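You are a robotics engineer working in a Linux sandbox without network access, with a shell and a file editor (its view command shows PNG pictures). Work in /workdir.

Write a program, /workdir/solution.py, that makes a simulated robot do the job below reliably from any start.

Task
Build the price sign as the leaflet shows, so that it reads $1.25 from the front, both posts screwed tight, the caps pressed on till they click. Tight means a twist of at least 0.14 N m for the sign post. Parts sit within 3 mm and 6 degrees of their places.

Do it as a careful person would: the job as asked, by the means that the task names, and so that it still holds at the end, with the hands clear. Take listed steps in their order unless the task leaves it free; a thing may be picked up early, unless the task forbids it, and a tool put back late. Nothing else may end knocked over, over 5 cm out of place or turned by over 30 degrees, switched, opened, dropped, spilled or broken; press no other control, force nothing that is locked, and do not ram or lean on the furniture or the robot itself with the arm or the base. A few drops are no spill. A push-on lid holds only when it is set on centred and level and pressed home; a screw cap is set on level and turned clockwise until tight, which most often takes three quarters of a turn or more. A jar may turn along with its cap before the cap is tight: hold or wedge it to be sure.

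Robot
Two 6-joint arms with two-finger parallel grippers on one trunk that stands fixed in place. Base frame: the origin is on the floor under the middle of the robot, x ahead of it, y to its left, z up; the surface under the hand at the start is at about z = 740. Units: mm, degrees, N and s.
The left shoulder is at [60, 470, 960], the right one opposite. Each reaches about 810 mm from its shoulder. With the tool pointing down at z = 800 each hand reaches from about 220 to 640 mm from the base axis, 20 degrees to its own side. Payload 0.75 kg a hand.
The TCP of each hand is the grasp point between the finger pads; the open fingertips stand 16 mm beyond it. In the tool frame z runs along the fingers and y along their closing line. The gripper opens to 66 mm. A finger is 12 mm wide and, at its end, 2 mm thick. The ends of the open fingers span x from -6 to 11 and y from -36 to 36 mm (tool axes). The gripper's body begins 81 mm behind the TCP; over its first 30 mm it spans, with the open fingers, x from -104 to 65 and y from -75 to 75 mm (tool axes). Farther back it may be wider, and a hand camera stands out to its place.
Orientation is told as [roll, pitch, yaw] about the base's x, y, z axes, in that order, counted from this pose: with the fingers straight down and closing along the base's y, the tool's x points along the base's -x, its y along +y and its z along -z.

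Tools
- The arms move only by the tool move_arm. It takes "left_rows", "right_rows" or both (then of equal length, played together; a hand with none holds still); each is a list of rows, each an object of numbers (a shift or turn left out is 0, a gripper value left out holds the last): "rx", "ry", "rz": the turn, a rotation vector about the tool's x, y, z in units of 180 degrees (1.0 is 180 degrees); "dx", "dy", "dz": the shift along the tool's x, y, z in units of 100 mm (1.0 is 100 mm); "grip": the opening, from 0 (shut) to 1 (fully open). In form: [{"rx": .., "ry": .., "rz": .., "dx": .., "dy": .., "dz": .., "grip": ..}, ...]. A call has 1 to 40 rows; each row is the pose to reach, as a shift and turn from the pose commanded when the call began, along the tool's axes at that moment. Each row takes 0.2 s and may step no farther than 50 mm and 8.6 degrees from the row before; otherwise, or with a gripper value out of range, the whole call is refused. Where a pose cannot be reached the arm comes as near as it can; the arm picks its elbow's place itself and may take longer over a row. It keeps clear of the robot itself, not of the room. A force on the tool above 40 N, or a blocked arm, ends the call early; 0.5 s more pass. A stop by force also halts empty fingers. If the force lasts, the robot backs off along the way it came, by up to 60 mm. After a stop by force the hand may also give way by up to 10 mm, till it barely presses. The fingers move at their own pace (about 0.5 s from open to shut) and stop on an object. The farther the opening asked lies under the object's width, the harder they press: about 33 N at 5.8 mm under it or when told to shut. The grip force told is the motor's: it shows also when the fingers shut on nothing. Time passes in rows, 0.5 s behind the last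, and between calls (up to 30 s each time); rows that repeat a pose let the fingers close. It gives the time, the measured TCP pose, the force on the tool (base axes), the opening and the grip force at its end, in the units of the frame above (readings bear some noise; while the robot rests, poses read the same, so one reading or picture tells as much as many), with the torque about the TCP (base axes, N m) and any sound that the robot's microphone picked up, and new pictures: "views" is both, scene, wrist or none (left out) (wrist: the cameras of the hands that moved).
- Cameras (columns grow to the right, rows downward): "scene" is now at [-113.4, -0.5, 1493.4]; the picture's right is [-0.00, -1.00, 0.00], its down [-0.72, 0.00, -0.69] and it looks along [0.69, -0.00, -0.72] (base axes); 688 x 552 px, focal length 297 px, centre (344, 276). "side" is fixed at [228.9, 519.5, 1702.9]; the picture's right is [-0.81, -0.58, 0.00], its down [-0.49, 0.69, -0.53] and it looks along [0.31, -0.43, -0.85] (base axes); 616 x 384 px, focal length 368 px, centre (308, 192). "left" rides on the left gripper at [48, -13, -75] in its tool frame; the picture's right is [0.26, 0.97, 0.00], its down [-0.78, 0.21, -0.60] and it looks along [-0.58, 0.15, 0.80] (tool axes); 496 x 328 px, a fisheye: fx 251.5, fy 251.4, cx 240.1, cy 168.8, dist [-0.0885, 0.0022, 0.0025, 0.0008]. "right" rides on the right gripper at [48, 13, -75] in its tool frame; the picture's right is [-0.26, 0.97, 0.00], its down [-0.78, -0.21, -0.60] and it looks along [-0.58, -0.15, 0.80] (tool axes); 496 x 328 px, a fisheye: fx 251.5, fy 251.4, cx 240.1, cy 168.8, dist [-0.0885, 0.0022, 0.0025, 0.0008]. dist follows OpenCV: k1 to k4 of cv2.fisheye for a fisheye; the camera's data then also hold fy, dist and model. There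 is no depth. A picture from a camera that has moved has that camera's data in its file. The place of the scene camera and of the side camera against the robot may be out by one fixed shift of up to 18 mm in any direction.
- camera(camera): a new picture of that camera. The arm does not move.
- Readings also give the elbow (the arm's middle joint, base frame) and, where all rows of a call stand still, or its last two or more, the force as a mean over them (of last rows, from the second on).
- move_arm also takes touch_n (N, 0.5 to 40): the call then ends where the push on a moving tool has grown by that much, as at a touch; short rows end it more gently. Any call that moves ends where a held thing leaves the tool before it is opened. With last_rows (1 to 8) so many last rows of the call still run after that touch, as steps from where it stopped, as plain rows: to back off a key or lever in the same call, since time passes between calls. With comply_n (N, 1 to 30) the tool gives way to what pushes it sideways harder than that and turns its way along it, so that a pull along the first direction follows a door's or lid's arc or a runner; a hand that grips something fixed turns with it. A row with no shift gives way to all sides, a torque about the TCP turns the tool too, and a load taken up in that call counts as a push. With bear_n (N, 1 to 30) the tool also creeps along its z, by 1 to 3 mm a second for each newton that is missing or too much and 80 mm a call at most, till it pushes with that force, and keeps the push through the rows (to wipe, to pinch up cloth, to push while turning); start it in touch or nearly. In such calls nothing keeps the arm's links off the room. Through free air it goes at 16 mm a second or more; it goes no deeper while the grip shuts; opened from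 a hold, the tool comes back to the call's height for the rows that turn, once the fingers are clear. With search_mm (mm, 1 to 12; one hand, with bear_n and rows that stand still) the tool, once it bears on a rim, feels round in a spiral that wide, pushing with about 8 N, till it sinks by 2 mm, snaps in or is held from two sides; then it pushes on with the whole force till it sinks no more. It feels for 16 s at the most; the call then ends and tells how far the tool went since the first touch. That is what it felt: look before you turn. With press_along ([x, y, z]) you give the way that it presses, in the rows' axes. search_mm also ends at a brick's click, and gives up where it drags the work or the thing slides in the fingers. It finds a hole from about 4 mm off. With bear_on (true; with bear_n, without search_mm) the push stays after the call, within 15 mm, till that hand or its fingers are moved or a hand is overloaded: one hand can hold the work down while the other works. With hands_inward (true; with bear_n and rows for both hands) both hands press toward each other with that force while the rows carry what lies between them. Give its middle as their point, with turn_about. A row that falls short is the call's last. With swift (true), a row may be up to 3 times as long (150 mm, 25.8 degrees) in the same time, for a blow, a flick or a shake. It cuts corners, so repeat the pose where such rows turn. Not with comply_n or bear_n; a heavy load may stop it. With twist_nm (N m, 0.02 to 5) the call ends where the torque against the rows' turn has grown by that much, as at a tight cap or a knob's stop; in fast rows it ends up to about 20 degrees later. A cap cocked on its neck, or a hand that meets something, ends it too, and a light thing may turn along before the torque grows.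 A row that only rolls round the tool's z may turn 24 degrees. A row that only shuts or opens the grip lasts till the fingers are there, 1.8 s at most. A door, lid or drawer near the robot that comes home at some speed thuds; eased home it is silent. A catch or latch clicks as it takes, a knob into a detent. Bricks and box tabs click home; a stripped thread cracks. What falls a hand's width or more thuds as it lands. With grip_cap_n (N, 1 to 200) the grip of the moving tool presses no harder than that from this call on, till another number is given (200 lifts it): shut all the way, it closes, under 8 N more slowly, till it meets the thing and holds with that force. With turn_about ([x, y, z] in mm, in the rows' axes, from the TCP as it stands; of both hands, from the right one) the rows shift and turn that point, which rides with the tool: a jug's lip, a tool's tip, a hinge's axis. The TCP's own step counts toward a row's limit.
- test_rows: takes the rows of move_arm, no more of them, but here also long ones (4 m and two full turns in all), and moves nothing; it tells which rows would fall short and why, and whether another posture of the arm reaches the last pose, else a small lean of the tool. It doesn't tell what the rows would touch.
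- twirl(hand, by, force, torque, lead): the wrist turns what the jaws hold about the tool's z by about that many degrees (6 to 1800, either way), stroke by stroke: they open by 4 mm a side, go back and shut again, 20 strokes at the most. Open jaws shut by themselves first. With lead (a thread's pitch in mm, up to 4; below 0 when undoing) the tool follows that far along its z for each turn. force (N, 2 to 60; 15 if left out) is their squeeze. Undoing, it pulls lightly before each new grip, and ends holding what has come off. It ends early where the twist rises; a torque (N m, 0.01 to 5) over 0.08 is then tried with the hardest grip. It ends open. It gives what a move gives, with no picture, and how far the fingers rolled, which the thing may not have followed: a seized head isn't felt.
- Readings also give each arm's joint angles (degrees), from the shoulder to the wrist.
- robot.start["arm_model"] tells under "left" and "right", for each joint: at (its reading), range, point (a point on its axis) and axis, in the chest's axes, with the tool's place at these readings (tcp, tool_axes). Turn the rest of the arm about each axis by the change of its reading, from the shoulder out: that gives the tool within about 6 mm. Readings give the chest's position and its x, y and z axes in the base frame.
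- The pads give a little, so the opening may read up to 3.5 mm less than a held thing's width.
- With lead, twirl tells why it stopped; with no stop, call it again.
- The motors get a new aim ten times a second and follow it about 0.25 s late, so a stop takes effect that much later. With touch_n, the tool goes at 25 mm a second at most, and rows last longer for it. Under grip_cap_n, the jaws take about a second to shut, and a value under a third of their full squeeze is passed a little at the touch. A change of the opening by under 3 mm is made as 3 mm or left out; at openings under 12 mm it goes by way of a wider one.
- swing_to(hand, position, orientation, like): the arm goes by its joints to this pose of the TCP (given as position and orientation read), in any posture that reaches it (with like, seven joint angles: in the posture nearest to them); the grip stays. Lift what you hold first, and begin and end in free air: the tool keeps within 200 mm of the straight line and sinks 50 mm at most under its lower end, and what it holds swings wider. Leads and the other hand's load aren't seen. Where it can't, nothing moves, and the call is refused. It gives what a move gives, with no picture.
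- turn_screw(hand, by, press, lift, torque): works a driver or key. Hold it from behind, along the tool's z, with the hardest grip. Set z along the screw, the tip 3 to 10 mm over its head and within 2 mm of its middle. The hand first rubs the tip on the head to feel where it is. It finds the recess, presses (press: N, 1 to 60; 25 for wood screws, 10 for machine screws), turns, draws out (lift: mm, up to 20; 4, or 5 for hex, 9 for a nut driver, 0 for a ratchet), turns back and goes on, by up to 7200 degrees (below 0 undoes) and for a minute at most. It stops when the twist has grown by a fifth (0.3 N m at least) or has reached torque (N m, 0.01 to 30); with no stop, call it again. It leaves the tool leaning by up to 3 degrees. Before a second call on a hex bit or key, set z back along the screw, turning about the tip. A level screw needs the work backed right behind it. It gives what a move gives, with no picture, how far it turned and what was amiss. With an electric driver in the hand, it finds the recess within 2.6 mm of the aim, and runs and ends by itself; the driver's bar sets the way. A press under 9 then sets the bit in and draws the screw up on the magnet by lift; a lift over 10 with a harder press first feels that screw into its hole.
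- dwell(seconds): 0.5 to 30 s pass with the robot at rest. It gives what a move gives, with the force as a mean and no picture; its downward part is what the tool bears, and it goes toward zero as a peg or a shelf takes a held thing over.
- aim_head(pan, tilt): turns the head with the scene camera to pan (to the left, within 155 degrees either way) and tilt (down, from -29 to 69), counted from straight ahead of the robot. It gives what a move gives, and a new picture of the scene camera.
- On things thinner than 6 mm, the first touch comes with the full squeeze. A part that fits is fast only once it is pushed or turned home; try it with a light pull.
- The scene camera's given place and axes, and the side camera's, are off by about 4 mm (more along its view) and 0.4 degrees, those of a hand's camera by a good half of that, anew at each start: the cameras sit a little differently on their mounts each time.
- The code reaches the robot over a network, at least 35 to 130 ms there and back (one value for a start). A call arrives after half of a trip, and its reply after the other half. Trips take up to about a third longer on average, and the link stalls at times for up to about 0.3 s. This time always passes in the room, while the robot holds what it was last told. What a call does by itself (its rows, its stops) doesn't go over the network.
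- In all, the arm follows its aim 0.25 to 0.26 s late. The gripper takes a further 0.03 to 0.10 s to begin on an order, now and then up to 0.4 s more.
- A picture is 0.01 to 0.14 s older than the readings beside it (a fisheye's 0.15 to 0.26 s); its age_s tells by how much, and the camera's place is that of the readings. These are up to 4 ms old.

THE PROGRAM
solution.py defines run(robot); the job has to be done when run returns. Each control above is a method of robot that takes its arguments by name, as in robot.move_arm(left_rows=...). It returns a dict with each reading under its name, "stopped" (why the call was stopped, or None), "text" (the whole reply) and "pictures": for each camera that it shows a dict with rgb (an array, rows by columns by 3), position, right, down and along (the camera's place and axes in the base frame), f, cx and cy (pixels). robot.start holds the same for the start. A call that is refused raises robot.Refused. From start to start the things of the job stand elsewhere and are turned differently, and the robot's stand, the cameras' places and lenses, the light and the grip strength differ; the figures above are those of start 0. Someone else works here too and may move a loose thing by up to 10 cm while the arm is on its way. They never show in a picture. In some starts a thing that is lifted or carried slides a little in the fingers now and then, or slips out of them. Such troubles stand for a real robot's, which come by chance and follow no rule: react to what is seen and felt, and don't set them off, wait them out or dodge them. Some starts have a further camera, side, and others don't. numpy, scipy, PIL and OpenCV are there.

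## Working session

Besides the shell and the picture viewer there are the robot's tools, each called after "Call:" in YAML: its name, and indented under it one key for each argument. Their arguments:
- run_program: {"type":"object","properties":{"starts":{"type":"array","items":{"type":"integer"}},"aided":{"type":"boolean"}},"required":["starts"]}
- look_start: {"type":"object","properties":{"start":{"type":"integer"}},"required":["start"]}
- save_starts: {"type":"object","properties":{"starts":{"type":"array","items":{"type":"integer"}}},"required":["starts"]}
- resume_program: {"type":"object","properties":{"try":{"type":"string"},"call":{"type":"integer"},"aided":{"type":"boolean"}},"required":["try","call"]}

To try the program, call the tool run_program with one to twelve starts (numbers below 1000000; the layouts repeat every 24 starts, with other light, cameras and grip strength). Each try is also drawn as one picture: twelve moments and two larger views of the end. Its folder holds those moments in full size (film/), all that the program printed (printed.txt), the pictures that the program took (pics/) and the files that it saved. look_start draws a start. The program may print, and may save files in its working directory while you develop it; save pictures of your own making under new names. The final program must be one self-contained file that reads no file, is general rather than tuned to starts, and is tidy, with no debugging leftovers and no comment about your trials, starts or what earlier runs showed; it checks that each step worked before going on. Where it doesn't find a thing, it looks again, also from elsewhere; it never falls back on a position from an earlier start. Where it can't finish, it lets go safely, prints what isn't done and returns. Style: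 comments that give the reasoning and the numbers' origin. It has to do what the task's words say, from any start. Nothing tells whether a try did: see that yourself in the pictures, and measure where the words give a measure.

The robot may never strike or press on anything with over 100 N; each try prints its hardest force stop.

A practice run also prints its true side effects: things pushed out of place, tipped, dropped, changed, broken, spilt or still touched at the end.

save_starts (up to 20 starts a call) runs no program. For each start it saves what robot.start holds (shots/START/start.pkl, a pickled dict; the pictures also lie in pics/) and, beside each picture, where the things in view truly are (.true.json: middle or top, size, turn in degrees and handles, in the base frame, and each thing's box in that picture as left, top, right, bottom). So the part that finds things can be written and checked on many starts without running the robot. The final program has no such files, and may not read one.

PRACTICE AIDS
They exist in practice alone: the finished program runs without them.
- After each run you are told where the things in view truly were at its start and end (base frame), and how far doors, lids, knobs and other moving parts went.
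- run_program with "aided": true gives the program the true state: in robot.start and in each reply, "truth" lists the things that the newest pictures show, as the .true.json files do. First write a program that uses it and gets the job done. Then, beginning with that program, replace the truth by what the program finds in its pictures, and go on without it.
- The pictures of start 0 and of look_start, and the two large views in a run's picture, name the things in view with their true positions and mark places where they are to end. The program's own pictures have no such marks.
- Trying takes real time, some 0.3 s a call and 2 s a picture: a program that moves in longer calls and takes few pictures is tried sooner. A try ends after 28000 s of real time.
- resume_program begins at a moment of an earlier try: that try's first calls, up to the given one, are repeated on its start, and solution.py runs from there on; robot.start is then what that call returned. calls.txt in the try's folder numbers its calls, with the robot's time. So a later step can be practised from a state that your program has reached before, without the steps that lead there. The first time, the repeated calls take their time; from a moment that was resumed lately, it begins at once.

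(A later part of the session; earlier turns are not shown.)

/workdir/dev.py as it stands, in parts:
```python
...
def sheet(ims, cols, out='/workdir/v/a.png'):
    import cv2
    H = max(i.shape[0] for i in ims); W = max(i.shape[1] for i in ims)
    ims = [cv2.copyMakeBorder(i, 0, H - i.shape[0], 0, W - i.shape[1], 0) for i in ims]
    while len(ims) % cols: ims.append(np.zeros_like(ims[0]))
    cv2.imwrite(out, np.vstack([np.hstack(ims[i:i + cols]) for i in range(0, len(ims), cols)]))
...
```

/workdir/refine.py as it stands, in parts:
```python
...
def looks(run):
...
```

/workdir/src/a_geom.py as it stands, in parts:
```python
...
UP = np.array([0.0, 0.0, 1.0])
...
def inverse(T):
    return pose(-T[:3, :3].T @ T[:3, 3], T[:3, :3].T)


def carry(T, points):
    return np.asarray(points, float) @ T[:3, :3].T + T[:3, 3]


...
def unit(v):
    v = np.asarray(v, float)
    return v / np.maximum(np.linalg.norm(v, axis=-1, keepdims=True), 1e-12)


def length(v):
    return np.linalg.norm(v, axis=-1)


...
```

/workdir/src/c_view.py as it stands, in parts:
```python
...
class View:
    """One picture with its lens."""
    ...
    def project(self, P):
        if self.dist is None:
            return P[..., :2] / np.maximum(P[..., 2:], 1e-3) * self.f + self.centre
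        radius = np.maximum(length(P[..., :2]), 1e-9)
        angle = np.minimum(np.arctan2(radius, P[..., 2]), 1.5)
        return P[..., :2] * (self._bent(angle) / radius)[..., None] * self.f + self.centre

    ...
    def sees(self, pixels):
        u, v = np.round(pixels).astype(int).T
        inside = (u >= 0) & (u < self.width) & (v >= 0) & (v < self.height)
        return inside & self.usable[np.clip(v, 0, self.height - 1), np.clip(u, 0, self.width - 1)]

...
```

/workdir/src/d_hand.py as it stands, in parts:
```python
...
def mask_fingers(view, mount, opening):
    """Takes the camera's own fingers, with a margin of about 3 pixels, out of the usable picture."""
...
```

```bash
cd /workdir && cat src/rec.py exlib.py ex5.py mk.py mock.py t14.py
```

```text
# ---- development only ----
import pickle, zlib, time, traceback, os, base64, sys
np.set_printoptions(precision=2, suppress=True, linewidth=220)
LOG = open('log.txt', 'w')
def log(*a):
    print(*a, file=LOG); LOG.flush()
class Recorder:
    def __init__(s, robot, n=0):
        s._r = robot; s.start = robot.start; s.Refused = robot.Refused; s.log = [('start', {}, robot.start)]; s.n = n; s.clock = 0; s.truth = {}
    def __getattr__(s, name):
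        f = getattr(s._r, name)
        def g(**kw):
            s.n += 1
            r = f(**kw); s.log.append((name, kw, r)); s.clock = r.get('clock', s.clock)
            opts = {k: v for k, v in kw.items() if not k.endswith('_rows') and k not in ('like', 'position', 'orientation', 'seconds', 'camera')}
            if r.get('stopped') or (opts and name not in ('swing_to', 'aim_head')):
                known = ('clock', 'left_', 'right_', 'chest', 'head pan', 'truth')
                h = kw.get('hand', 'left' if 'left_rows' in kw else 'right')
                log(f'  #{s.n} t={s.clock} {name} {opts} -> p{r.get(h + "_position")} o{r.get(h + "_orientation")} F{r.get(h + "_contact_force")} T{r.get(h + "_torque")} w{r.get(h + "_grip_width")} |', ' / '.join(l for l in r['text'].split('\n') if not l.startswith(known))[:600])
            elif 'sound' in r.get('text', '') or 'heard' in r.get('text', ''):
                log(f'  #{s.n} SOUND', [l for l in r['text'].split('\n') if 'sound' in l or 'heard' in l])
            return r
        return g
    def note(s, tag, data): s.log.append(('note', tag, data))
    def save(s):
        open('log.pkz', 'wb').write(zlib.compress(pickle.dumps(s.log), 1))
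def dev_draw(view, outlines, scale=2, gamma=0.7):
    im = (255 * (view.rgb[..., ::-1] / 255) ** gamma).astype(np.uint8)
    im = cv2.resize(im, None, fx=scale, fy=scale, interpolation=cv2.INTER_CUBIC)
    for o, good in outlines:
        if not len(o.pixels): continue
        ok = (o.weights * (np.abs(o.offsets) < 1.0)).max(1) > 0.15
        for p, g in zip(o.pixels, ok):
            cv2.circle(im, tuple(np.round(((p + .5) * scale - .5) * 16).astype(int)), 11, ((0, 255, 0) if g else (255, 0, 255)) if good else (255, 255, 0), -1, cv2.LINE_AA, 4)
    return im[::-1, ::-1] if view.dist is not None else im
def dev_state(job):
    return dict(arms={h: (a.q.copy(), a.opening, a.pose.copy(), a.camera.pose.copy()) for h, a in job.arms.items()}, bodies=[(b.kind, b.pose.copy(), b.lost) for b in job.bodies])
def dev_patch():
    fit0, study0 = Belief.fit, Room.study
    DR = []
    def fit(self, view, camera, body, *a, **k):
        self.outline = None; self.surprise = 0; before = inverse(camera.pose) @ body.pose
        share = fit0(self, view, camera, body, *a, **k)
        if share is not None: DR.append((body, share, self.outline, self.surprise, length(gap(before, inverse(camera.pose) @ body.pose)[:3])))
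        return share
    def study(self, view, camera, *a, **k):
        DR.clear(); t = time.process_time(); out = study0(self, view, camera, *a, **k); r = self.robot
        name = getattr(camera.parent, 'hand', 'scene'); n = getattr(view, 'n', r.n)
        log(f'  look #{n} {name} {time.process_time() - t:.1f}s:', ', '.join(f'{b.kind} {s:.2f}/{len(o.pixels)} s{u:.1f} d{d:.1f}' for b, s, o, u, d in DR))
        os.makedirs('dbg', exist_ok=True); cv2.imwrite(f'dbg/{n:04d}_{name}.jpg', dev_draw(view, [(o, s >= 0.45) for b, s, o, u, d in DR]))
        r.note('look', (n, name, dev_state(self)))
        return out
    picture0 = Room.picture
    def picture(self, arm):
        v = picture0(self, arm); v.n = self.robot.n; return v
    Belief.fit, Room.study, Room.picture = fit, study, picture
def dev_dump(job, tag):
    r = job.robot; job.robot = None; reply = job.reply; job.reply = {k: v for k, v in reply.items() if k != 'pictures'}
    shapes = [b.shape for b in job.bodies]; job.belief.outline = None
    for b in job.bodies: b.shape = None
    import io
    class P(pickle.Pickler):
        def reducer_override(self, o):
            if type(o).__name__ in ('Body', 'Arm', 'Belief') : return (dict, (), None, None, iter([('__class__', type(o).__name__)] + list(o.__dict__.items())))
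            return NotImplemented
    f = io.BytesIO(); P(f).dump(dict(job.__dict__)); os.makedirs('ck', exist_ok=True)
    open(f'ck/{r.n:04d}_{tag.replace(" ", "_")}.pkl', 'wb').write(f.getvalue())
    for b, s in zip(job.bodies, shapes): b.shape = s
    job.robot, job.reply = r, reply; log(f'== checkpoint {tag} at call {r.n} t={r.clock}')
def dev_load(cls, robot, blob):
    seen = {}
    def build(o):
        if id(o) in seen: return seen[id(o)]
        if isinstance(o, dict) and '__class__' in o:
            new = seen[id(o)] = object.__new__(globals()[o['__class__']])
            new.__dict__.update({k: build(v) for k, v in o.items() if k != '__class__'})
            if o['__class__'] == 'Body': new.shape = SHAPES.get(new.kind)
            return new
        if isinstance(o, dict): return {build(k): build(v) for k, v in o.items()}
        if isinstance(o, (list, tuple, set)): return type(o)(build(v) for v in o)
        return o
    raw = pickle.loads(blob); job = object.__new__(cls); job.__dict__.update(build(raw)); job.robot = robot
    return job
RESUME = None
KINDS = {'sign base': 'base', 'sign post': 'post', 'post cap': 'cap', 'tile rail': 'tile rail', 'grooved rail': 'grooved rail'}
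def ex_init(r):
    R = JOB(r); rng = np.random.default_rng(1)
    for a in R.arms.values(): R.swing(a, REST[a.hand])
    for a in R.arms.values(): R.calibrate_camera(a)
    r.aim_head(pan=0, tilt=48); tr = r.camera(camera='scene')['truth']
    for t in tr:
        x, y, _ = t['centre']; n = t['name']
        if n in KINDS: R.add(KINDS[n], standing(x + rng.normal() * 3, y + rng.normal() * 3, t['yaw']), sigmas((5, 5, 0), (0, 0, 2 if n[-1] in 'el' else 0)))
        if n == 'five tile':
            rack = R.add('rack', standing(588, y - 78, -90), sigmas((5, 5, 0), (0, 0, 1)))
            for (p, w), sign in zip(RACK_PLACES.items(), '53$.271'): R.add('tile' if w > 30 else 'point tile', pose(p), sigmas((.4, .3, .2), (1, .4, .5)), rack).sign = sign
        if n == 'red header card':
            st = R.add('stand', standing(638, y, -90), sigmas((5, 5, 0), (0, 0, 1)))
            R.add('header card', pose((0, 22, 5)), sigmas((2, 2, 1), (1.5, .4, .5)), st); R.add('foot card', pose((0, -22, 5)), sigmas((2, 2, 1), (1.5, .4, .5)), st)
    return R
def show(R, tag=''):
    log(tag, '; '.join(f'{b.kind} {b.pose[:3, 3].round(1)} {yaw_of(b.pose):.1f}' for b in R.bodies if b.kind in ('base', 'post', 'cap', 'tile rail', 'grooved rail')))
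def werr(A, B): return np.r_[B[:3, 3] - A[:3, 3], turn_of(B[:3, :3] @ A[:3, :3].T)]
def servo(R, arm, goal, tol=0.6, tries=5):
    for i in range(tries):
        e = werr(goal(), arm.pose); log('    servo', e)
        if length(e[:2]) < tol and abs(e[2]) < 2 and length(e[3:]) < 0.6: return
        R.slide(arm, goal(), 40)
    log('    servo end', werr(goal(), arm.pose))
def ex_take(R, arm, body, grip, wide, back=45, lift=30, axis=None):
    goal = lambda: body.pose @ grip
    pre = lambda: goal() @ pose((0, 0, -back))
    R.travel(arm, pre(), opening=66); R.look(arm); R.slide(arm, pre(), 60); R.look(arm)
    R.slide(arm, goal(), 50, opening=wide); servo(R, arm, goal, 0.8, 3)
    R.grip(arm, 0); log('  gripped', arm.opening, R.reply[arm.hand + '_grasp_force'])
    R.belief.attach(body, arm, sigmas(0.8, 1.0)); arm.held = body
    R.slide(arm, shifted(arm.pose, UP * lift), 50); R.look(arm); log('  in hand', gap(inverse(grip), body.place), np.sqrt(np.diag(R.belief.doubt(body, arm))))
def main(body):
    def run(robot):
        dev_patch(); r = Recorder(robot, RESUME[0] if RESUME else 0); R = None
        try:
            R = dev_load(JOB, r, RESUME[1]) if RESUME else ex_init(r)
            body(R, r)
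        except Exception: log(traceback.format_exc())
        r.save()
    return run
def tr(r, cam='right', names=('sign post', 'sign base')):
    t = r.camera(camera=cam)['truth']; log('   TRUTH', [(x['name'], x['centre'], x['yaw'], x['tilt']) for x in t if x['name'] in names and x['centre'][0] < 450])
def roll(R, arm, by, step=20, **kw):
    n = int(np.ceil(abs(by) / step)); C = arm.command; q0 = arm.q[5]
    s = R.play(arm, [C @ pose(R=rot_z(by * (i + 1) / n)) for i in range(n)], **kw)
    log('   rolled %.1f %.1f' % (q0, arm.q[5]), arm.pose[:3, 3], 'lag %.2f' % gap(forward(arm.hand, arm.q), arm.command)[5], 'T', R.reply[arm.hand + '_torque'], 'w', arm.opening, s is not None); return s

def trace(cls, name, before=None, after=None):
    f = getattr(cls, name)
    def g(self, *a, **k):
        if before: log(f'>{name} #{self.robot.n} t={self.robot.clock}', before(self, *a, **k))
        out = f(self, *a, **k)
        if after: log(f'<{name} #{self.robot.n} t={self.robot.clock}', after(self, out, *a, **k))
        return out
    setattr(cls, name, g)
def truth_of(R, part):
    ts = R.reply.get('truth') or []
    c = carry(part.pose, (part.shape.low + part.shape.high) / 2); ts = [t for t in ts if length(np.array(t['centre']) - c) < 25]
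    return (c.round(1), [(t['name'], t['centre'], t['yaw'], t['tilt']) for t in ts])
def traces():
    trace(Siting, 'pull', lambda R, b, st, sp: (int(sp[0, 0]), st[0], st[-1], len(st)), lambda R, o, b, st, sp: (o, state_of(b)))
    trace(Siting, 'stud_grip', None, lambda R, o, b, pl, sp: (o[0], o[1] and o[1].hand, o[2] and (o[2].yaw, o[2].pitch), 'to', pl[o[0]][:2, 3], yaw_of(pl[o[0]])))
    trace(Handling, 'lay', lambda R, p, near, s: (p.kind, near[:3, 3], round(yaw_of(near), 1)))
    trace(Handling, 'take', lambda R, a, p, g: (a.hand, p.kind, g.point, g.yaw, g.pitch), lambda R, o, a, p, g: (a.opening, gap(pose(), p.place @ g.place)))
    trace(Building, 'roll', None, lambda R, o, a, to, **k: (round(to), a.q[5].round(1), 'lag %.2f' % o, a.pose[:3, 3], a.opening))
    trace(Fitting, 'watch', None, lambda R, o, w, t, p: (R.other(w).pose[:3, 3] - p, R.other(w).pose[:3, 2]))
    trace(Fitting, 'inspect', None, lambda R, o, p, s, *e: (p.kind, o, np.sqrt(np.diag(R.belief.doubt(p, s.parent))), truth_of(R, p)))
    e0 = Fitting.enter
    def enter(self, arm, seat, rim, depth, *a):
        self.dev_seat = seat; log(f'>enter #{self.robot.n} t={self.robot.clock}', arm.held.kind, rim, depth)
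        try: return e0(self, arm, seat, rim, depth, *a)
        finally: self.dev_seat = None
    Fitting.enter = enter
    def state(R, o, a, *x, **k):
        s = getattr(R, 'dev_seat', None)
        return (s.miss(a.held), np.sqrt(np.diag(R.belief.doubt(a.held, s.parent)))[:3], R.reply[a.hand + '_contact_force'])
    for name, cls in (('slide', Rig), ('check_hold', Handling)):
        def wrap_it(f, name):
            def g(self, *a, **k):
                out = f(self, *a, **k)
                if getattr(self, 'dev_seat', None): log(f'     {name} #{self.robot.n}', *state(self, out, *a, **k))
                return out
            return g
        setattr(cls, name, wrap_it(getattr(cls, name), name))
def tile_of(R, sign): return next(t for t in R.bodies if getattr(t, 'sign', 0) == sign)
def stage(R, name, f):
    done = R.__dict__.setdefault('dev_done', [])
    if name not in done: f(); done.append(name); dev_dump(R, name)
JOB = Building
def body(R, r):
    traces(); L, Rt = R.left, R.right; R.base = base = R.all('base')[0]
    def survey():
        for a, p, yaw in ((L, (370, 270, 1020), -30), (Rt, (370, -170, 1020), 30)):
            R.travel(a, pose(p, tool_axes(yaw))); R.look(a); show(R)
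    stage(R, 'survey', survey)
    stage(R, 'sited', lambda: R.place_base(base))
    for x in (112, -112):
        stage(R, 'post%d' % x, lambda: R.mount_post(min((p for p in R.all('post') if p.parent is None), key=lambda p: length(p.pose[:2, 3] - base.pose[:2, 3])), x))
    for i, p in enumerate(R.all('post')): stage(R, 'tight%d' % i, lambda: R.tighten(p))
    stage(R, 'rail', lambda: R.hang_rail(R.all('tile rail')[0]))
    for i, (sign, x) in enumerate(zip(PRICE, SLOT_X)): stage(R, 'tile%d' % i, lambda: R.slot_tile(tile_of(R, sign), x))
    stage(R, 'grooved', lambda: R.hang_rail(R.all('grooved rail')[0]))
run = main(body)
# mk.py script.py [checkpoint.pkl]: development solution.py
import sys, base64, zlib
from dev import source
s = source() + open('/workdir/src/rec.py').read()
if len(sys.argv) > 2:
    s += "RESUME = (%d, zlib.decompress(base64.b64decode(%r)))\n" % (int(sys.argv[2].split('/')[-1][:4]), base64.b64encode(zlib.compress(open(sys.argv[2], 'rb').read())))
s += open(sys.argv[1]).read()
open('/workdir/solution.py', 'w').write(s); compile(s, 'solution.py', 'exec'); print(len(s))
# offline kinematic mock: python mock.py 'code using R' layouts...
from dev import *; exec(source()); from lay import things; import traceback
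KINDS = {'sign base': 'base', 'sign post': 'post', 'post cap': 'cap', 'tile rail': 'tile rail', 'grooved rail': 'grooved rail'}
class Mock:
    class Refused(Exception): pass
    def __init__(s):
        s.cmd={h:forward(h,REST[h]+sag(h,REST[h])) for h in HANDS}; s.q={h:REST[h].copy() for h in HANDS}; s.w={h:66. for h in HANDS}; s.clock=0; s.n=0; s.strain={h:0 for h in HANDS}; s.start=s.reply()
    def reply(s):
        r=dict(clock=s.clock,stopped=None,text='',pictures={})
        for h in HANDS:
            T=forward(h,s.q[h]); r[h+'_position']=T[:3,3]; r[h+'_orientation']=Rotation.from_matrix(T[:3,:3]@DOWN).as_euler('xyz',degrees=True); r[h+'_joint angles']=np.insert(s.q[h],2,0); r[h+'_grip_width']=s.w[h]; r[h+'_contact_force']=np.zeros(3); r[h+'_torque']=np.zeros(3)
        return r
    def move_arm(s,**k):
        s.n+=1
        for h in HANDS:
            rows=k.get(h+'_rows')
            if rows:
                assert len(rows)<=40; prev=pose(); s.clock+=.2*len(rows)+.6
                for w in rows:
                    T=nudge(np.array([w[k] for k in("dx","dy","dz","rx","ry","rz")])*sigmas(100.,180.)); g=gap(prev,T); prev=T
                    assert length(g[:3])<=50 and (length(g[3:])<=8.6 or length(g[:5])<.01 and abs(g[5])<=24),g
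                    if 'grip' in w: s.w[h]=w['grip']*66
                s.cmd[h]=s.cmd[h]@T
        return s.reply()
    def dwell(s,seconds): s.n+=1; s.clock+=seconds+.4; return s.reply()
def patch():
    f0=Rig.follow
    def follow(self,arm,path,*a,**k):
        self.robot.q[arm.hand]=np.array(path[-1]); k.pop('touch_n',None); return f0(self,arm,path,*a,**k)
    Rig.follow=follow
    def look(self,*arms): self.call('dwell',seconds=.5); return {b:1. for b in self.bodies}
    Room.look=look
    def clasp(self,arm,grip,what): self.grip(arm,grip.width); V and print('   %s takes %s yaw %d pitch %d at %s t=%d'%(arm.hand,what,grip.yaw,grip.pitch,grip.point,self.robot.clock)); LOG.append(what+':'+arm.hand[0]+str(grip.pitch))
    Handling.clasp=clasp
    r0=Building.roll
    def roll(self,arm,to,**k):
        r0(self,arm,to,**k); self.robot.q[arm.hand][5]=to; self.read(self.robot.reply()); self.strokes=getattr(self,'strokes',0)+bool(k); return 2*(self.strokes%2==0)
    Building.roll=roll
V=False; LOG=[]
def world(s,cls,seed=0):
    R=cls(Mock()); rng=np.random.default_rng(seed+s)
    for a in R.arms.values():
        a.command=R.robot.cmd[a.hand]
        if seed: a.errors[:]=rng.normal(size=len(ARM_SIGMAS))*ARM_SIGMAS; a.refresh()
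    for t in things(s):
        x,y,_=t['centre']; n=t['name']
        if n in KINDS: R.add(KINDS[n],standing(x,y,t['yaw']),np.zeros(6))
        if n=='five tile':
            rack=R.add('rack',standing(588,y-78,-90),np.zeros(6))
            for (p,w),sign in zip(RACK_PLACES.items(),'53$.271'): R.add('tile' if w>30 else 'point tile',pose(p),np.zeros(6),rack).sign=sign
        if n=='red header card':
            st=R.add('stand',standing(638,y,-90),np.zeros(6)); R.add('header card',pose((0,22,4.5)),np.zeros(6),st); R.add('foot card',pose((0,-22,4.5)),np.zeros(6),st)
    return R
if __name__=='__main__':
    patch(); V='-v' in sys.argv; cls=Job if 'Job' in globals() else Building; exec(open('t14.py').read()); seed=int(next((a[2:] for a in sys.argv if a.startswith('-s')),0))
    for s in [int(a) for a in sys.argv[2:] if a[0]!='-'] or range(24):
        R=world(s,cls,seed); t=time.process_time(); LOG.clear(); err=''
        try: exec(sys.argv[1])
        except Stuck as e: err='STUCK '+str(e)+' '+' '.join(f.name for f in traceback.extract_tb(e.__traceback__)[2:])
        print(s,'cpu %.0f'%(time.process_time()-t),'t=%d'%R.robot.clock,' '.join(LOG),err,flush=True)
def steps(R):
    R.base=R.all('base')[0]; R.place_base(R.base)
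    for x in (112,-112):
        post=min((p for p in R.all('post') if p.parent is None), key=lambda p: length(p.pose[:2,3]-R.base.pose[:2,3]))
        R.mount_post(post,x)
    for p in R.all('post'): R.tighten(p)
    R.hang_rail(R.all('tile rail')[0])
    for sign,x in zip(PRICE,SLOT_X): R.slot_tile(next(t for t in R.bodies if getattr(t,'sign',0)==sign),x)
    R.hang_rail(R.all('grooved rail')[0])
```

```bash
cd /workdir && ls runs/013_start2 runs/013_start2/ck; cat dev.py | head -60; grep -v "look #" runs/013_start2/log.txt | cut -c1-210 | sed -n '/tight1/,$p' | grep -v "^<take\|^>take\|watch" | head -60
```

```text
runs/013_start2:
calls.txt
ck
dbg
film
film.png
log.pkz
log.txt
pics
printed.txt
solution.py

runs/013_start2/ck:
0012_survey.pkl
0124_sited.pkl
0161_post112.pkl
0230_post-112.pkl
0248_tight0.pkl
0266_tight1.pkl
0361_rail.pkl
0392_tile0.pkl
0423_tile1.pkl
0453_tile2.pkl
0486_tile3.pkl
0517_tile4.pkl
import pickle, zlib, glob, sys, json, time
import numpy as np
np.set_printoptions(precision=2, suppress=True, linewidth=200)
def source(upto='zz'):
    return ''.join(open(f).read() for f in sorted(glob.glob('/workdir/src/[a-z]_*.py')) if f.split('/')[-1] < upto)
def loadlog(d):
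    return pickle.loads(zlib.decompress(open(d + '/log.pkz', 'rb').read()))
def draw(view, outlines, scale=2, gamma=0.7, crop=None):
    import cv2
    im = (255 * (view.rgb[..., ::-1] / 255) ** gamma).astype(np.uint8)
    im[~view.usable] = (im[~view.usable] * 0.6 + np.array([40, 0, 40])).astype(np.uint8)
    im = cv2.resize(im, None, fx=scale, fy=scale, interpolation=cv2.INTER_CUBIC)
    for o in outlines:
        ok = (o.weights * (np.abs(o.offsets) < 1.0)).max(1) > 0.15 if hasattr(o, 'weights') and len(o.pixels) else np.ones(len(o.pixels), bool)
        for p, g in zip(o.pixels, ok):
            cv2.circle(im, tuple(np.round(((p + .5) * scale - .5) * 16).astype(int)), 12, (0, 255, 0) if g else (255, 0, 255), -1, cv2.LINE_AA, 4)
    if crop is not None:
        x, y, w, h = crop; im = im[int(y * scale):int((y + h) * scale), int(x * scale):int((x + w) * scale)]
    return im
def sheet(ims, cols, out='/workdir/v/a.png'):
    import cv2
    H = max(i.shape[0] for i in ims); W = max(i.shape[1] for i in ims)
    ims = [cv2.copyMakeBorder(i, 0, H - i.shape[0], 0, W - i.shape[1], 0) for i in ims]
    while len(ims) % cols: ims.append(np.zeros_like(ims[0]))
    cv2.imwrite(out, np.vstack([np.hstack(ims[i:i + cols]) for i in range(0, len(ims), cols)]))
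def scatter(x, y, xl=None, yl=None, c=None, title='', W=260, H=300, line=False):
    import cv2
    x, y = np.asarray(x, float), np.asarray(y, float); xl = xl or (x.min(), x.max() + 1e-9); yl = yl or (y.min(), y.max() + 1e-9)
    im = np.full((H, W, 3), 255, np.uint8); P = lambda a, b: (int((a - xl[0]) / (xl[1] - xl[0]) * (W - 1)), int((yl[1] - b) / (yl[1] - yl[0]) * (H - 1)))
    def ticks(l): st = 10 ** np.floor(np.log10((l[1] - l[0]) / 2)); st *= 1 if (l[1] - l[0]) / st < 9 else 2 if (l[1] - l[0]) / st < 15 else 5; return np.arange(np.ceil(l[0] / st), l[1] / st) * st
    for t in ticks(xl): cv2.line(im, P(t, yl[0]), P(t, yl[1]), (225,) * 3 if abs(t) > 1e-9 else (150,) * 3); cv2.putText(im, '%g' % t, (P(t, 0)[0] + 1, H - 3), 0, .33, (0, 0, 0))
    for t in ticks(yl): cv2.line(im, P(xl[0], t), P(xl[1], t), (225,) * 3 if abs(t) > 1e-9 else (150,) * 3); cv2.putText(im, '%g' % t, (2, P(0, t)[1] - 1), 0, .33, (0, 0, 0))
    c = np.zeros(len(x)) if c is None else np.asarray(c, float); c = cv2.applyColorMap((255 * (c - c.min()) / (np.ptp(c) + 1e-9)).astype(np.uint8)[None], cv2.COLORMAP_JET)[0]
    for a, b, k in zip(x, y, c): cv2.circle(im, P(a, b), 2, tuple(int(v) for v in k), -1)
    if line: cv2.polylines(im, [np.array([P(a, b) for a, b in zip(x, y)])], False, (0, 0, 0))
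    cv2.putText(im, title, (30, 12), 0, .4, (0, 0, 0)); cv2.rectangle(im, (0, 0), (W - 1, H - 1), (0, 0, 0)); return im
== checkpoint tight1 at call 266 t=393.5
  #284 t=420.7 move_arm {'touch_n': 15} -> p[303.1, -36.7, 760.8] o[2.4, -1.6, -56.6] F[-3.6, -8.9, 9.1] T[-0.28, 0.2, -0.07] w21.3 | right joints allow a turn about the tool's z of: [50.0, -290.0]
>lay #285 t=421.9 ('tile rail', array([302.07, -36.54, 742.62]), np.float64(-60.1))
>enter #309 t=460.9 tile rail 106.0 8
     check_hold #312 [ -1.97  -0.32 110.82   0.22   0.18  -0.06] [0.24 0.18 0.21] [-0.7, -1.4, 3.2]
     slide #313 [ -1.31  -0.36 108.03   0.24   0.11  -0.15] [0.3  0.28 0.28] [1.0, -2.4, 3.4]
     slide #314 [ -0.52   0.33 107.33   0.24   0.11  -0.05] [0.3  0.28 0.28] [-0.5, -0.6, 2.2]
     slide #315 [  0.09  -0.11 108.62  -0.23   0.15  -0.18] [0.47 0.48 0.3 ] [6.3, -9.0, -1.4]
     slide #316 [-0.01  0.61 97.63  0.01  0.08 -0.15] [0.56 0.57 0.41] [1.2, -1.1, 3.9]
>enter #317 t=468.2 tile rail 74.0 8
     check_hold #320 [-0.24 -0.06 77.75 -0.03  0.11  0.23] [0.25 0.16 0.2 ] [0.9, -0.2, 2.4]
     slide #321 [-0.32 -0.24 76.33 -0.11  0.03  0.11] [0.29 0.24 0.22] [1.5, -1.3, 3.2]
     slide #322 [ 0.2  -0.1  75.09 -0.21 -0.34 -0.34] [0.39 0.37 0.27] [-4.6, 4.9, 20.3]
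     slide #323 [-0.26 -0.02 75.18  0.11  0.06 -0.25] [0.41 0.4  0.31] [-8.3, 9.3, 2.2]
     check_hold #326 [-0.19 -0.13 75.26  0.25  0.13 -0.14] [0.22 0.15 0.18] [-7.3, 9.4, 3.5]
     slide #327 [-0.19 -0.13 75.26  0.25  0.13 -0.14] [0.22 0.15 0.18] [3.4, -5.8, 1.1]
     slide #328 [-0.29 -0.15 75.26  0.25  0.13 -0.14] [0.22 0.15 0.18] [4.8, -5.8, -0.8]
     slide #329 [-0.23 -0.11 75.45 -0.04  0.15 -0.15] [0.35 0.32 0.2 ] [3.8, -6.2, -0.6]
     slide #330 [ 0.3  -0.19 74.93 -0.32 -0.43 -0.22] [0.47 0.46 0.29] [-7.5, 6.8, 26.2]
     slide #331 [-0.04  0.   74.93  0.28 -0.04 -0.26] [0.49 0.48 0.34] [-10.2, 10.4, 8.1]
     check_hold #334 [-0.07 -0.08 75.11  0.49  0.02 -0.15] [0.22 0.14 0.18] [-8.7, 10.6, 8.1]
     slide #335 [-0.2  -0.05 75.18  0.   -0.05 -0.22] [0.41 0.39 0.28] [1.5, -4.5, 3.5]
     slide #336 [-0.25  0.17 75.88  0.04 -0.06  0.17] [0.42 0.4  0.28] [-2.6, 4.6, -3.5]
     slide #337 [ 0.46  0.16 76.88 -0.16 -0.04  0.2 ] [0.45 0.44 0.28] [-2.0, 1.8, -1.1]
     slide #338 [ 1.02 -0.33 75.96 -0.09 -0.54 -0.08] [0.53 0.52 0.3 ] [-8.4, 8.7, 30.4]
     slide #339 [ 0.87 -0.49 76.76 -0.17 -0.33 -0.02] [0.54 0.54 0.31] [-6.2, 8.3, -1.9]
     check_hold #342 [ 1.13 -0.44 77.1  -0.03 -0.3   0.26] [0.23 0.14 0.18] [-5.0, 6.2, -2.1]
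     slide #343 [ 1.05 -0.5  76.99 -0.2  -0.09  0.12] [0.38 0.34 0.19] [0.3, -1.0, 4.4]
     slide #344 [-0.62  0.27 75.46  0.01  0.11  0.08] [0.4  0.35 0.22] [2.3, -2.7, 1.3]
     slide #345 [-0.5   0.16 75.76 -0.09  0.12  0.04] [0.4  0.36 0.22] [-5.3, 6.6, -3.2]
     slide #346 [ 0.28 -0.17 73.63  0.09 -0.19 -0.22] [0.48 0.46 0.28] [-2.8, 4.6, 12.0]
     slide #347 [-1.63  1.19 63.26  0.92  0.88 -0.32] [0.49 0.47 0.37] [0.3, -0.8, -7.4]
     check_hold #350 [-1.57  1.15 64.79  0.91  1.1  -0.24] [0.22 0.13 0.18] [0.4, -0.6, -6.9]
     slide #351 [-1.08  0.6  68.9   0.43  0.74  0.03] [0.24 0.15 0.29] [2.3, -2.9, -6.1]
     slide #352 [-0.55 -0.56 73.4  -0.06  0.37  0.38] [0.24 0.15 0.33] [1.1, -3.4, -6.3]
     slide #353 [-1.06  0.63 75.37 -0.05  0.07  0.17] [0.33 0.27 0.36] [6.0, -8.2, -3.5]
     slide #354 [-0.64  0.5  65.06  0.11  0.22 -0.19] [0.41 0.39 0.39] [-1.9, 0.8, 5.1]
<inspect #361 t=506.5 ('tile rail', array([-1.21,  0.1 ,  4.27,  2.84,  0.05, -0.26]), array([0.3 , 0.23, 0.3 , 0.65, 0.19, 0.1 ]), (array([357.9, 129.7, 810.8]), [('tile rail', [361.0, 136.0, 808.0], -13.0, 1)
== checkpoint rail at call 361 t=506.5
>enter #379 t=540.3 tile 12.0 6
     check_hold #382 [ 0.09 -0.22 20.68 -0.15  0.28 -0.15] [0.17 0.22 0.27] [-1.2, -3.6, 1.8]
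     slide #383 [-1.4   0.87 16.26  0.01  3.85  0.36] [1.03 0.51 0.62] [-5.4, -9.6, 0.9]
     slide #384 [-1.07  0.   12.76  0.02  4.07  0.11] [1.02 0.53 0.63] [1.1, 3.7, 2.5]
     slide #385 [-0.23  0.73 16.08  0.04  4.15 -0.13] [1.03 0.54 0.63] [-0.7, -0.4, -4.5]
     slide #386 [ 0.24  1.85  7.91  0.46  4.06 -0.2 ] [1.02 0.56 0.65] [-0.1, 0.7, 3.7]
<inspect #392 t=551.8 ('tile', array([-0.38,  0.49, -2.63, -2.49, -0.05,  0.19]), array([0.2 , 0.49, 0.27, 0.53, 0.22, 0.71]), (array([286.1, 145.7, 839.5]), [('dollar tile', [288.0, 153.0, 839.0], -13.0, 1)]))
== checkpoint tile0 at call 392 t=551.8
>enter #410 t=586.4 tile 12.0 6
     check_hold #413 [ 0.92 -0.05 19.71 -0.02  0.03 -0.17] [0.14 0.17 0.18] [-0.6, -1.2, 3.2]
     slide #414 [-0.48  0.3  15.89  0.28  3.68  0.05] [0.99 0.51 0.57] [-7.9, -12.0, -0.6]
     slide #415 [-1.49  1.15 15.27  0.35  4.25  0.12] [1.   0.53 0.59] [-6.7, -12.7, 0.1]
     slide #416 [ 0.57  0.55 15.45  0.17  4.16 -0.03] [1.   0.53 0.6 ] [-6.1, -8.7, 0.2]
     slide #417 [-0.25  1.28  8.34  0.3   3.74 -0.01] [0.99 0.54 0.61] [0.9, 1.9, 3.7]
<inspect #423 t=597.7 ('tile', array([ 0.03,  0.51, -2.42, -3.24, -0.  , -0.16]), array([0.19, 0.48, 0.21, 0.5 , 0.21, 0.7 ]), (array([326.7, 137.6, 839.9]), [('one tile', [328.0, 143.0, 839.0], -13.0, 1)]))
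== checkpoint tile1 at call 423 t=597.7
>enter #440 t=623.5 point tile 12.0 6
     check_hold #443 [ 1.7   1.45 23.45  0.53 -0.07 -0.72] [0.12 0.18 0.14] [1.4, 0.3, 3.8]
     slide #444 [-0.7   2.12 18.53  0.51  3.72 -0.01] [1.01 0.56 0.62] [-9.8, -13.9, -0.2]
     slide #445 [ 0.14  0.4  15.89  0.19  4.2   0.  ] [1.01 0.56 0.62] [-9.1, -13.6, -1.3]
     slide #446 [ 0.2   0.24 15.47 -0.01  4.2   0.1 ] [1.02 0.56 0.63] [-6.0, -8.5, 0.2]
```

```bash
cd /workdir && cat refine.py | head -70; python - <<'E'
from dev import *; import cv2
ims=[cv2.imread(f'runs/013_start2/dbg/{n}.jpg') for n in ('0325_left','0326_right')]
sheet(ims,2)
E
ls runs/013_start2/dbg | sed -n 60,100p | tr '\n' ' '
```

```text
from dev import *; exec(source())
from scipy.spatial import cKDTree
def looks(run):
    "(n, hand, view, state) for each look of a run"
    L=loadlog('runs/'+run); pics={}; out=[]; last={}
    for c,kw,r in L:
        if c=='camera': last.setdefault(kw['camera'],[]).append(r['pictures'][kw['camera']])
        if c=='note' and kw=='look':
            n,h,st=r
            if h in HANDS:
                V=View(last[h][-1]); q,w,T,C=st['arms'][h]; mask_fingers(V,inverse(T)@C,w); out.append((n,h,V,st))
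    return out
def refine(make,g,names,items,sched=((14,4),(10,3),(8,2),(5,1.5),(4,1),(3,.8),(3,.7),(3,.7)),pri=(3,1.5),step=3.0):
    "items: [view, place in camera, hiders in camera]"
    g=dict(g)
    for reach,sig in sched:
        S=make(g); SP={k:make({**g,k:g[k]+0.1}) for k in names}; m=len(names); n=m+6*len(items)
        H=np.diag(np.r_[np.full(m,1/step**2),np.tile(1/sigmas(*pri)**2,len(items))]); b=np.zeros(n); OO=[]; tot=[]
        for v,(V,pl,hid) in enumerate(items):
            o=Outline(V,S,pl,hid).search(reach); OO.append(o)
            if not len(o.pixels): continue
            like=edge_likelihood(o.offsets,o.weights,np.zeros(len(o.pixels)),sig); sh=like/(CLUTTER+like.sum(1,keepdims=True)); wt=sh.sum(1)/max(sig,.9)**2; e=(sh*o.offsets).sum(1)/np.maximum(sh.sum(1),1e-6)
            eye=inverse(pl)[:3,3]; f0=S.seen_from(eye); mine=f0[cKDTree(f0[:,:3]).query(o.points)[1]]; key=lambda f:np.c_[f[:,:3],3*np.abs(f[:,3:6]),2*f[:,6:9]]; J=[]
            for k in names:
                f1=SP[k].seen_from(eye); d=f1[cKDTree(key(f1)).query(key(mine))[1],:3]-o.points; d-=mine[:,3:6]*np.sum(d*mine[:,3:6],1)[:,None]; d[length(d)>0.2]=0; J.append(np.sum(d*o.slope[:,:3],1)/0.1)
            J=np.c_[np.array(J).T,o.slope]; ix=np.r_[0:m,m+6*v:m+6*v+6]; H[np.ix_(ix,ix)]+=(J*wt[:,None]).T@J; b[ix]+=J.T@(wt*e); tot.append(np.c_[sh.sum(1),e])
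        d=np.linalg.solve(H,b)
        for j,k in enumerate(names): g[k]+=d[j]
        for v,it in enumerate(items): it[1]=it[1]@nudge(d[m+6*v:m+6*v+6])
    t=np.vstack(tot); sd=np.sqrt(np.diag(np.linalg.inv(H)))
    print('rms %.2f found %.2f'%(np.sqrt((t[:,0]*t[:,1]**2).sum()/t[:,0].sum()),t[:,0].mean()),{k:'%.2f+-%.2f'%(g[k],sd[j]) for j,k in enumerate(names)})
    return g,OO
def merge(parts):
    S=Shape()
    for s,T in parts:
        R=T[:3,:3]; e=s.edges.copy(); e[:,:3]=carry(T,e[:,:3])
        for i in (3,6,9): e[:,i:i+3]=e[:,i:i+3]@R.T
        S.edges=np.vstack([S.edges,e]); r=s.rounds.copy(); r[:,[0,1,3]]+=T[:3,3]; S.rounds=np.vstack([S.rounds,r])
        S.hulls+=[np.c_[h[:,:3]@R.T,h[:,3]-h[:,:3]@R.T@T[:3,3]] for h in s.hulls]; S.drums+=[(x+T[0,3],y+T[1,3],r,a+T[2,3],b+T[2,3]) for x,y,r,a,b in s.drums]
    return S
0325_left.jpg 0326_right.jpg 0333_left.jpg 0334_right.jpg 0341_left.jpg 0342_right.jpg 0349_left.jpg 0350_right.jpg 0360_left.jpg 0361_right.jpg 0364_right.jpg 0367_right.jpg 0372_right.jpg 0377_right.jpg 0378_left.jpg 0381_right.jpg 0382_left.jpg 0391_right.jpg 0392_left.jpg 0395_right.jpg 0398_right.jpg 0403_right.jpg 0408_right.jpg 0409_left.jpg 0412_right.jpg 0413_left.jpg 0422_right.jpg 0423_left.jpg 0426_right.jpg 0429_right.jpg 0435_right.jpg 0438_right.jpg 0439_left.jpg 0442_right.jpg 0443_left.jpg 0452_right.jpg 0453_left.jpg 0456_right.jpg 0459_right.jpg 0467_right.jpg 0471_right.jpg 
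```

View /workdir/v/a.png

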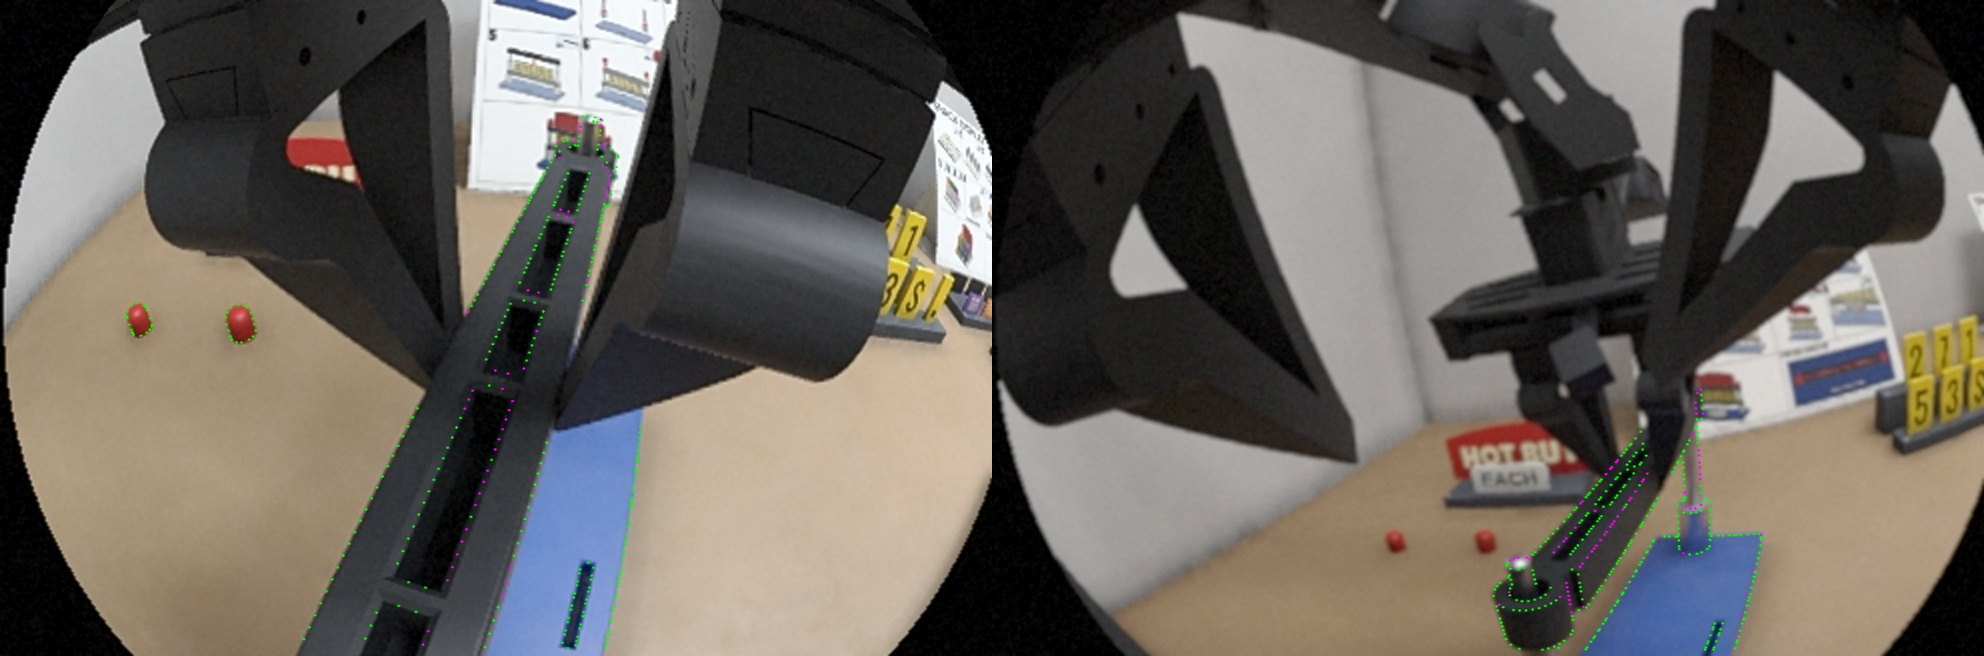

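```bash
cd /workdir && cat > t19.py <<'E'
from refine import *
import os
if not os.path.exists('looks13.pkl'):
    A=[]
    for s in (2,10,0,11,14,23):
        for n,h,V,st in looks(f'013_start{s}'):
            A.append((s,n,h,dict(rgb=V.rgb.astype(np.uint8),f=V.f[0],fy=V.f[1],cx=V.centre[0],cy=V.centre[1],dist=V.dist,position=V.given[:3,3],right=V.given[:3,0],down=V.given[:3,1],along=V.given[:3,2]),st))
    pickle.dump(A,open('looks13.pkl','wb'))
A=pickle.load(open('looks13.pkl','rb'))
def view_of(a):
    s,n,h,p,st=a; V=View(p); q,w,T,C=st['arms'][h]; mask_fingers(V,inverse(T)@C,w); return V,C
def crop(V,C,P,half,size=330,gamma=.5):
    "perspective re-view centred at world point P, upright"
    z=unit(P-C[:3,3]); x=unit(np.cross(z,UP)) if abs(z[2])<.98 else C[:3,0]; y=np.cross(z,x); d=length(P-C[:3,3])
    g=np.linspace(-half,half,size); pts=P+g[None,:,None]*x+g[:,None,None]*y
    px=V.project(carry(inverse(C),pts.reshape(-1,3))).reshape(size,size,2).astype(np.float32)
    im=cv2.remap(V.rgb,px[...,0],px[...,1],cv2.INTER_CUBIC); return (255*(np.clip(im,0,255)/255)**gamma).astype(np.uint8)[...,::-1].copy()
if __name__=='__main__':
    kind,pt,half=sys.argv[1],np.array(eval(sys.argv[2]),float),float(sys.argv[3]); c=[]
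    for a in A:
        for k,T,lost in a[4]['bodies']:
            if k!=kind: continue
            C=a[4]['arms'][a[2]][3]
            for sg in (1,-1):
                P=carry(T,pt*(sg,1,1)); p=carry(inverse(C),P)
                if unit(p)[2]>.75 and length(p)<260: c.append((length(p),a,P))
    c.sort(key=lambda t:t[0]); ims=[]; seen=[]
    for d,a,P in c:
        V,C=view_of(a); 
        if not V.sees(V.project(carry(inverse(C),P[None])))[0]: continue
        dirn=unit(P-C[:3,3])
        if any(s==a[0] and dirn@e>.97 for s,e in seen): continue
        seen.append((a[0],dirn)); im=crop(V,C,P,half); cv2.putText(im,f'{a[0]} {a[1]} {a[2]} {d:.0f}',(2,12),0,.45,(0,0,255)); ims.append(im)
        if len(ims)==10: break
    sheet(ims,5)
E
python t19.py "tile rail" "(100,0,10)" 35
```

```text
(no output)
```

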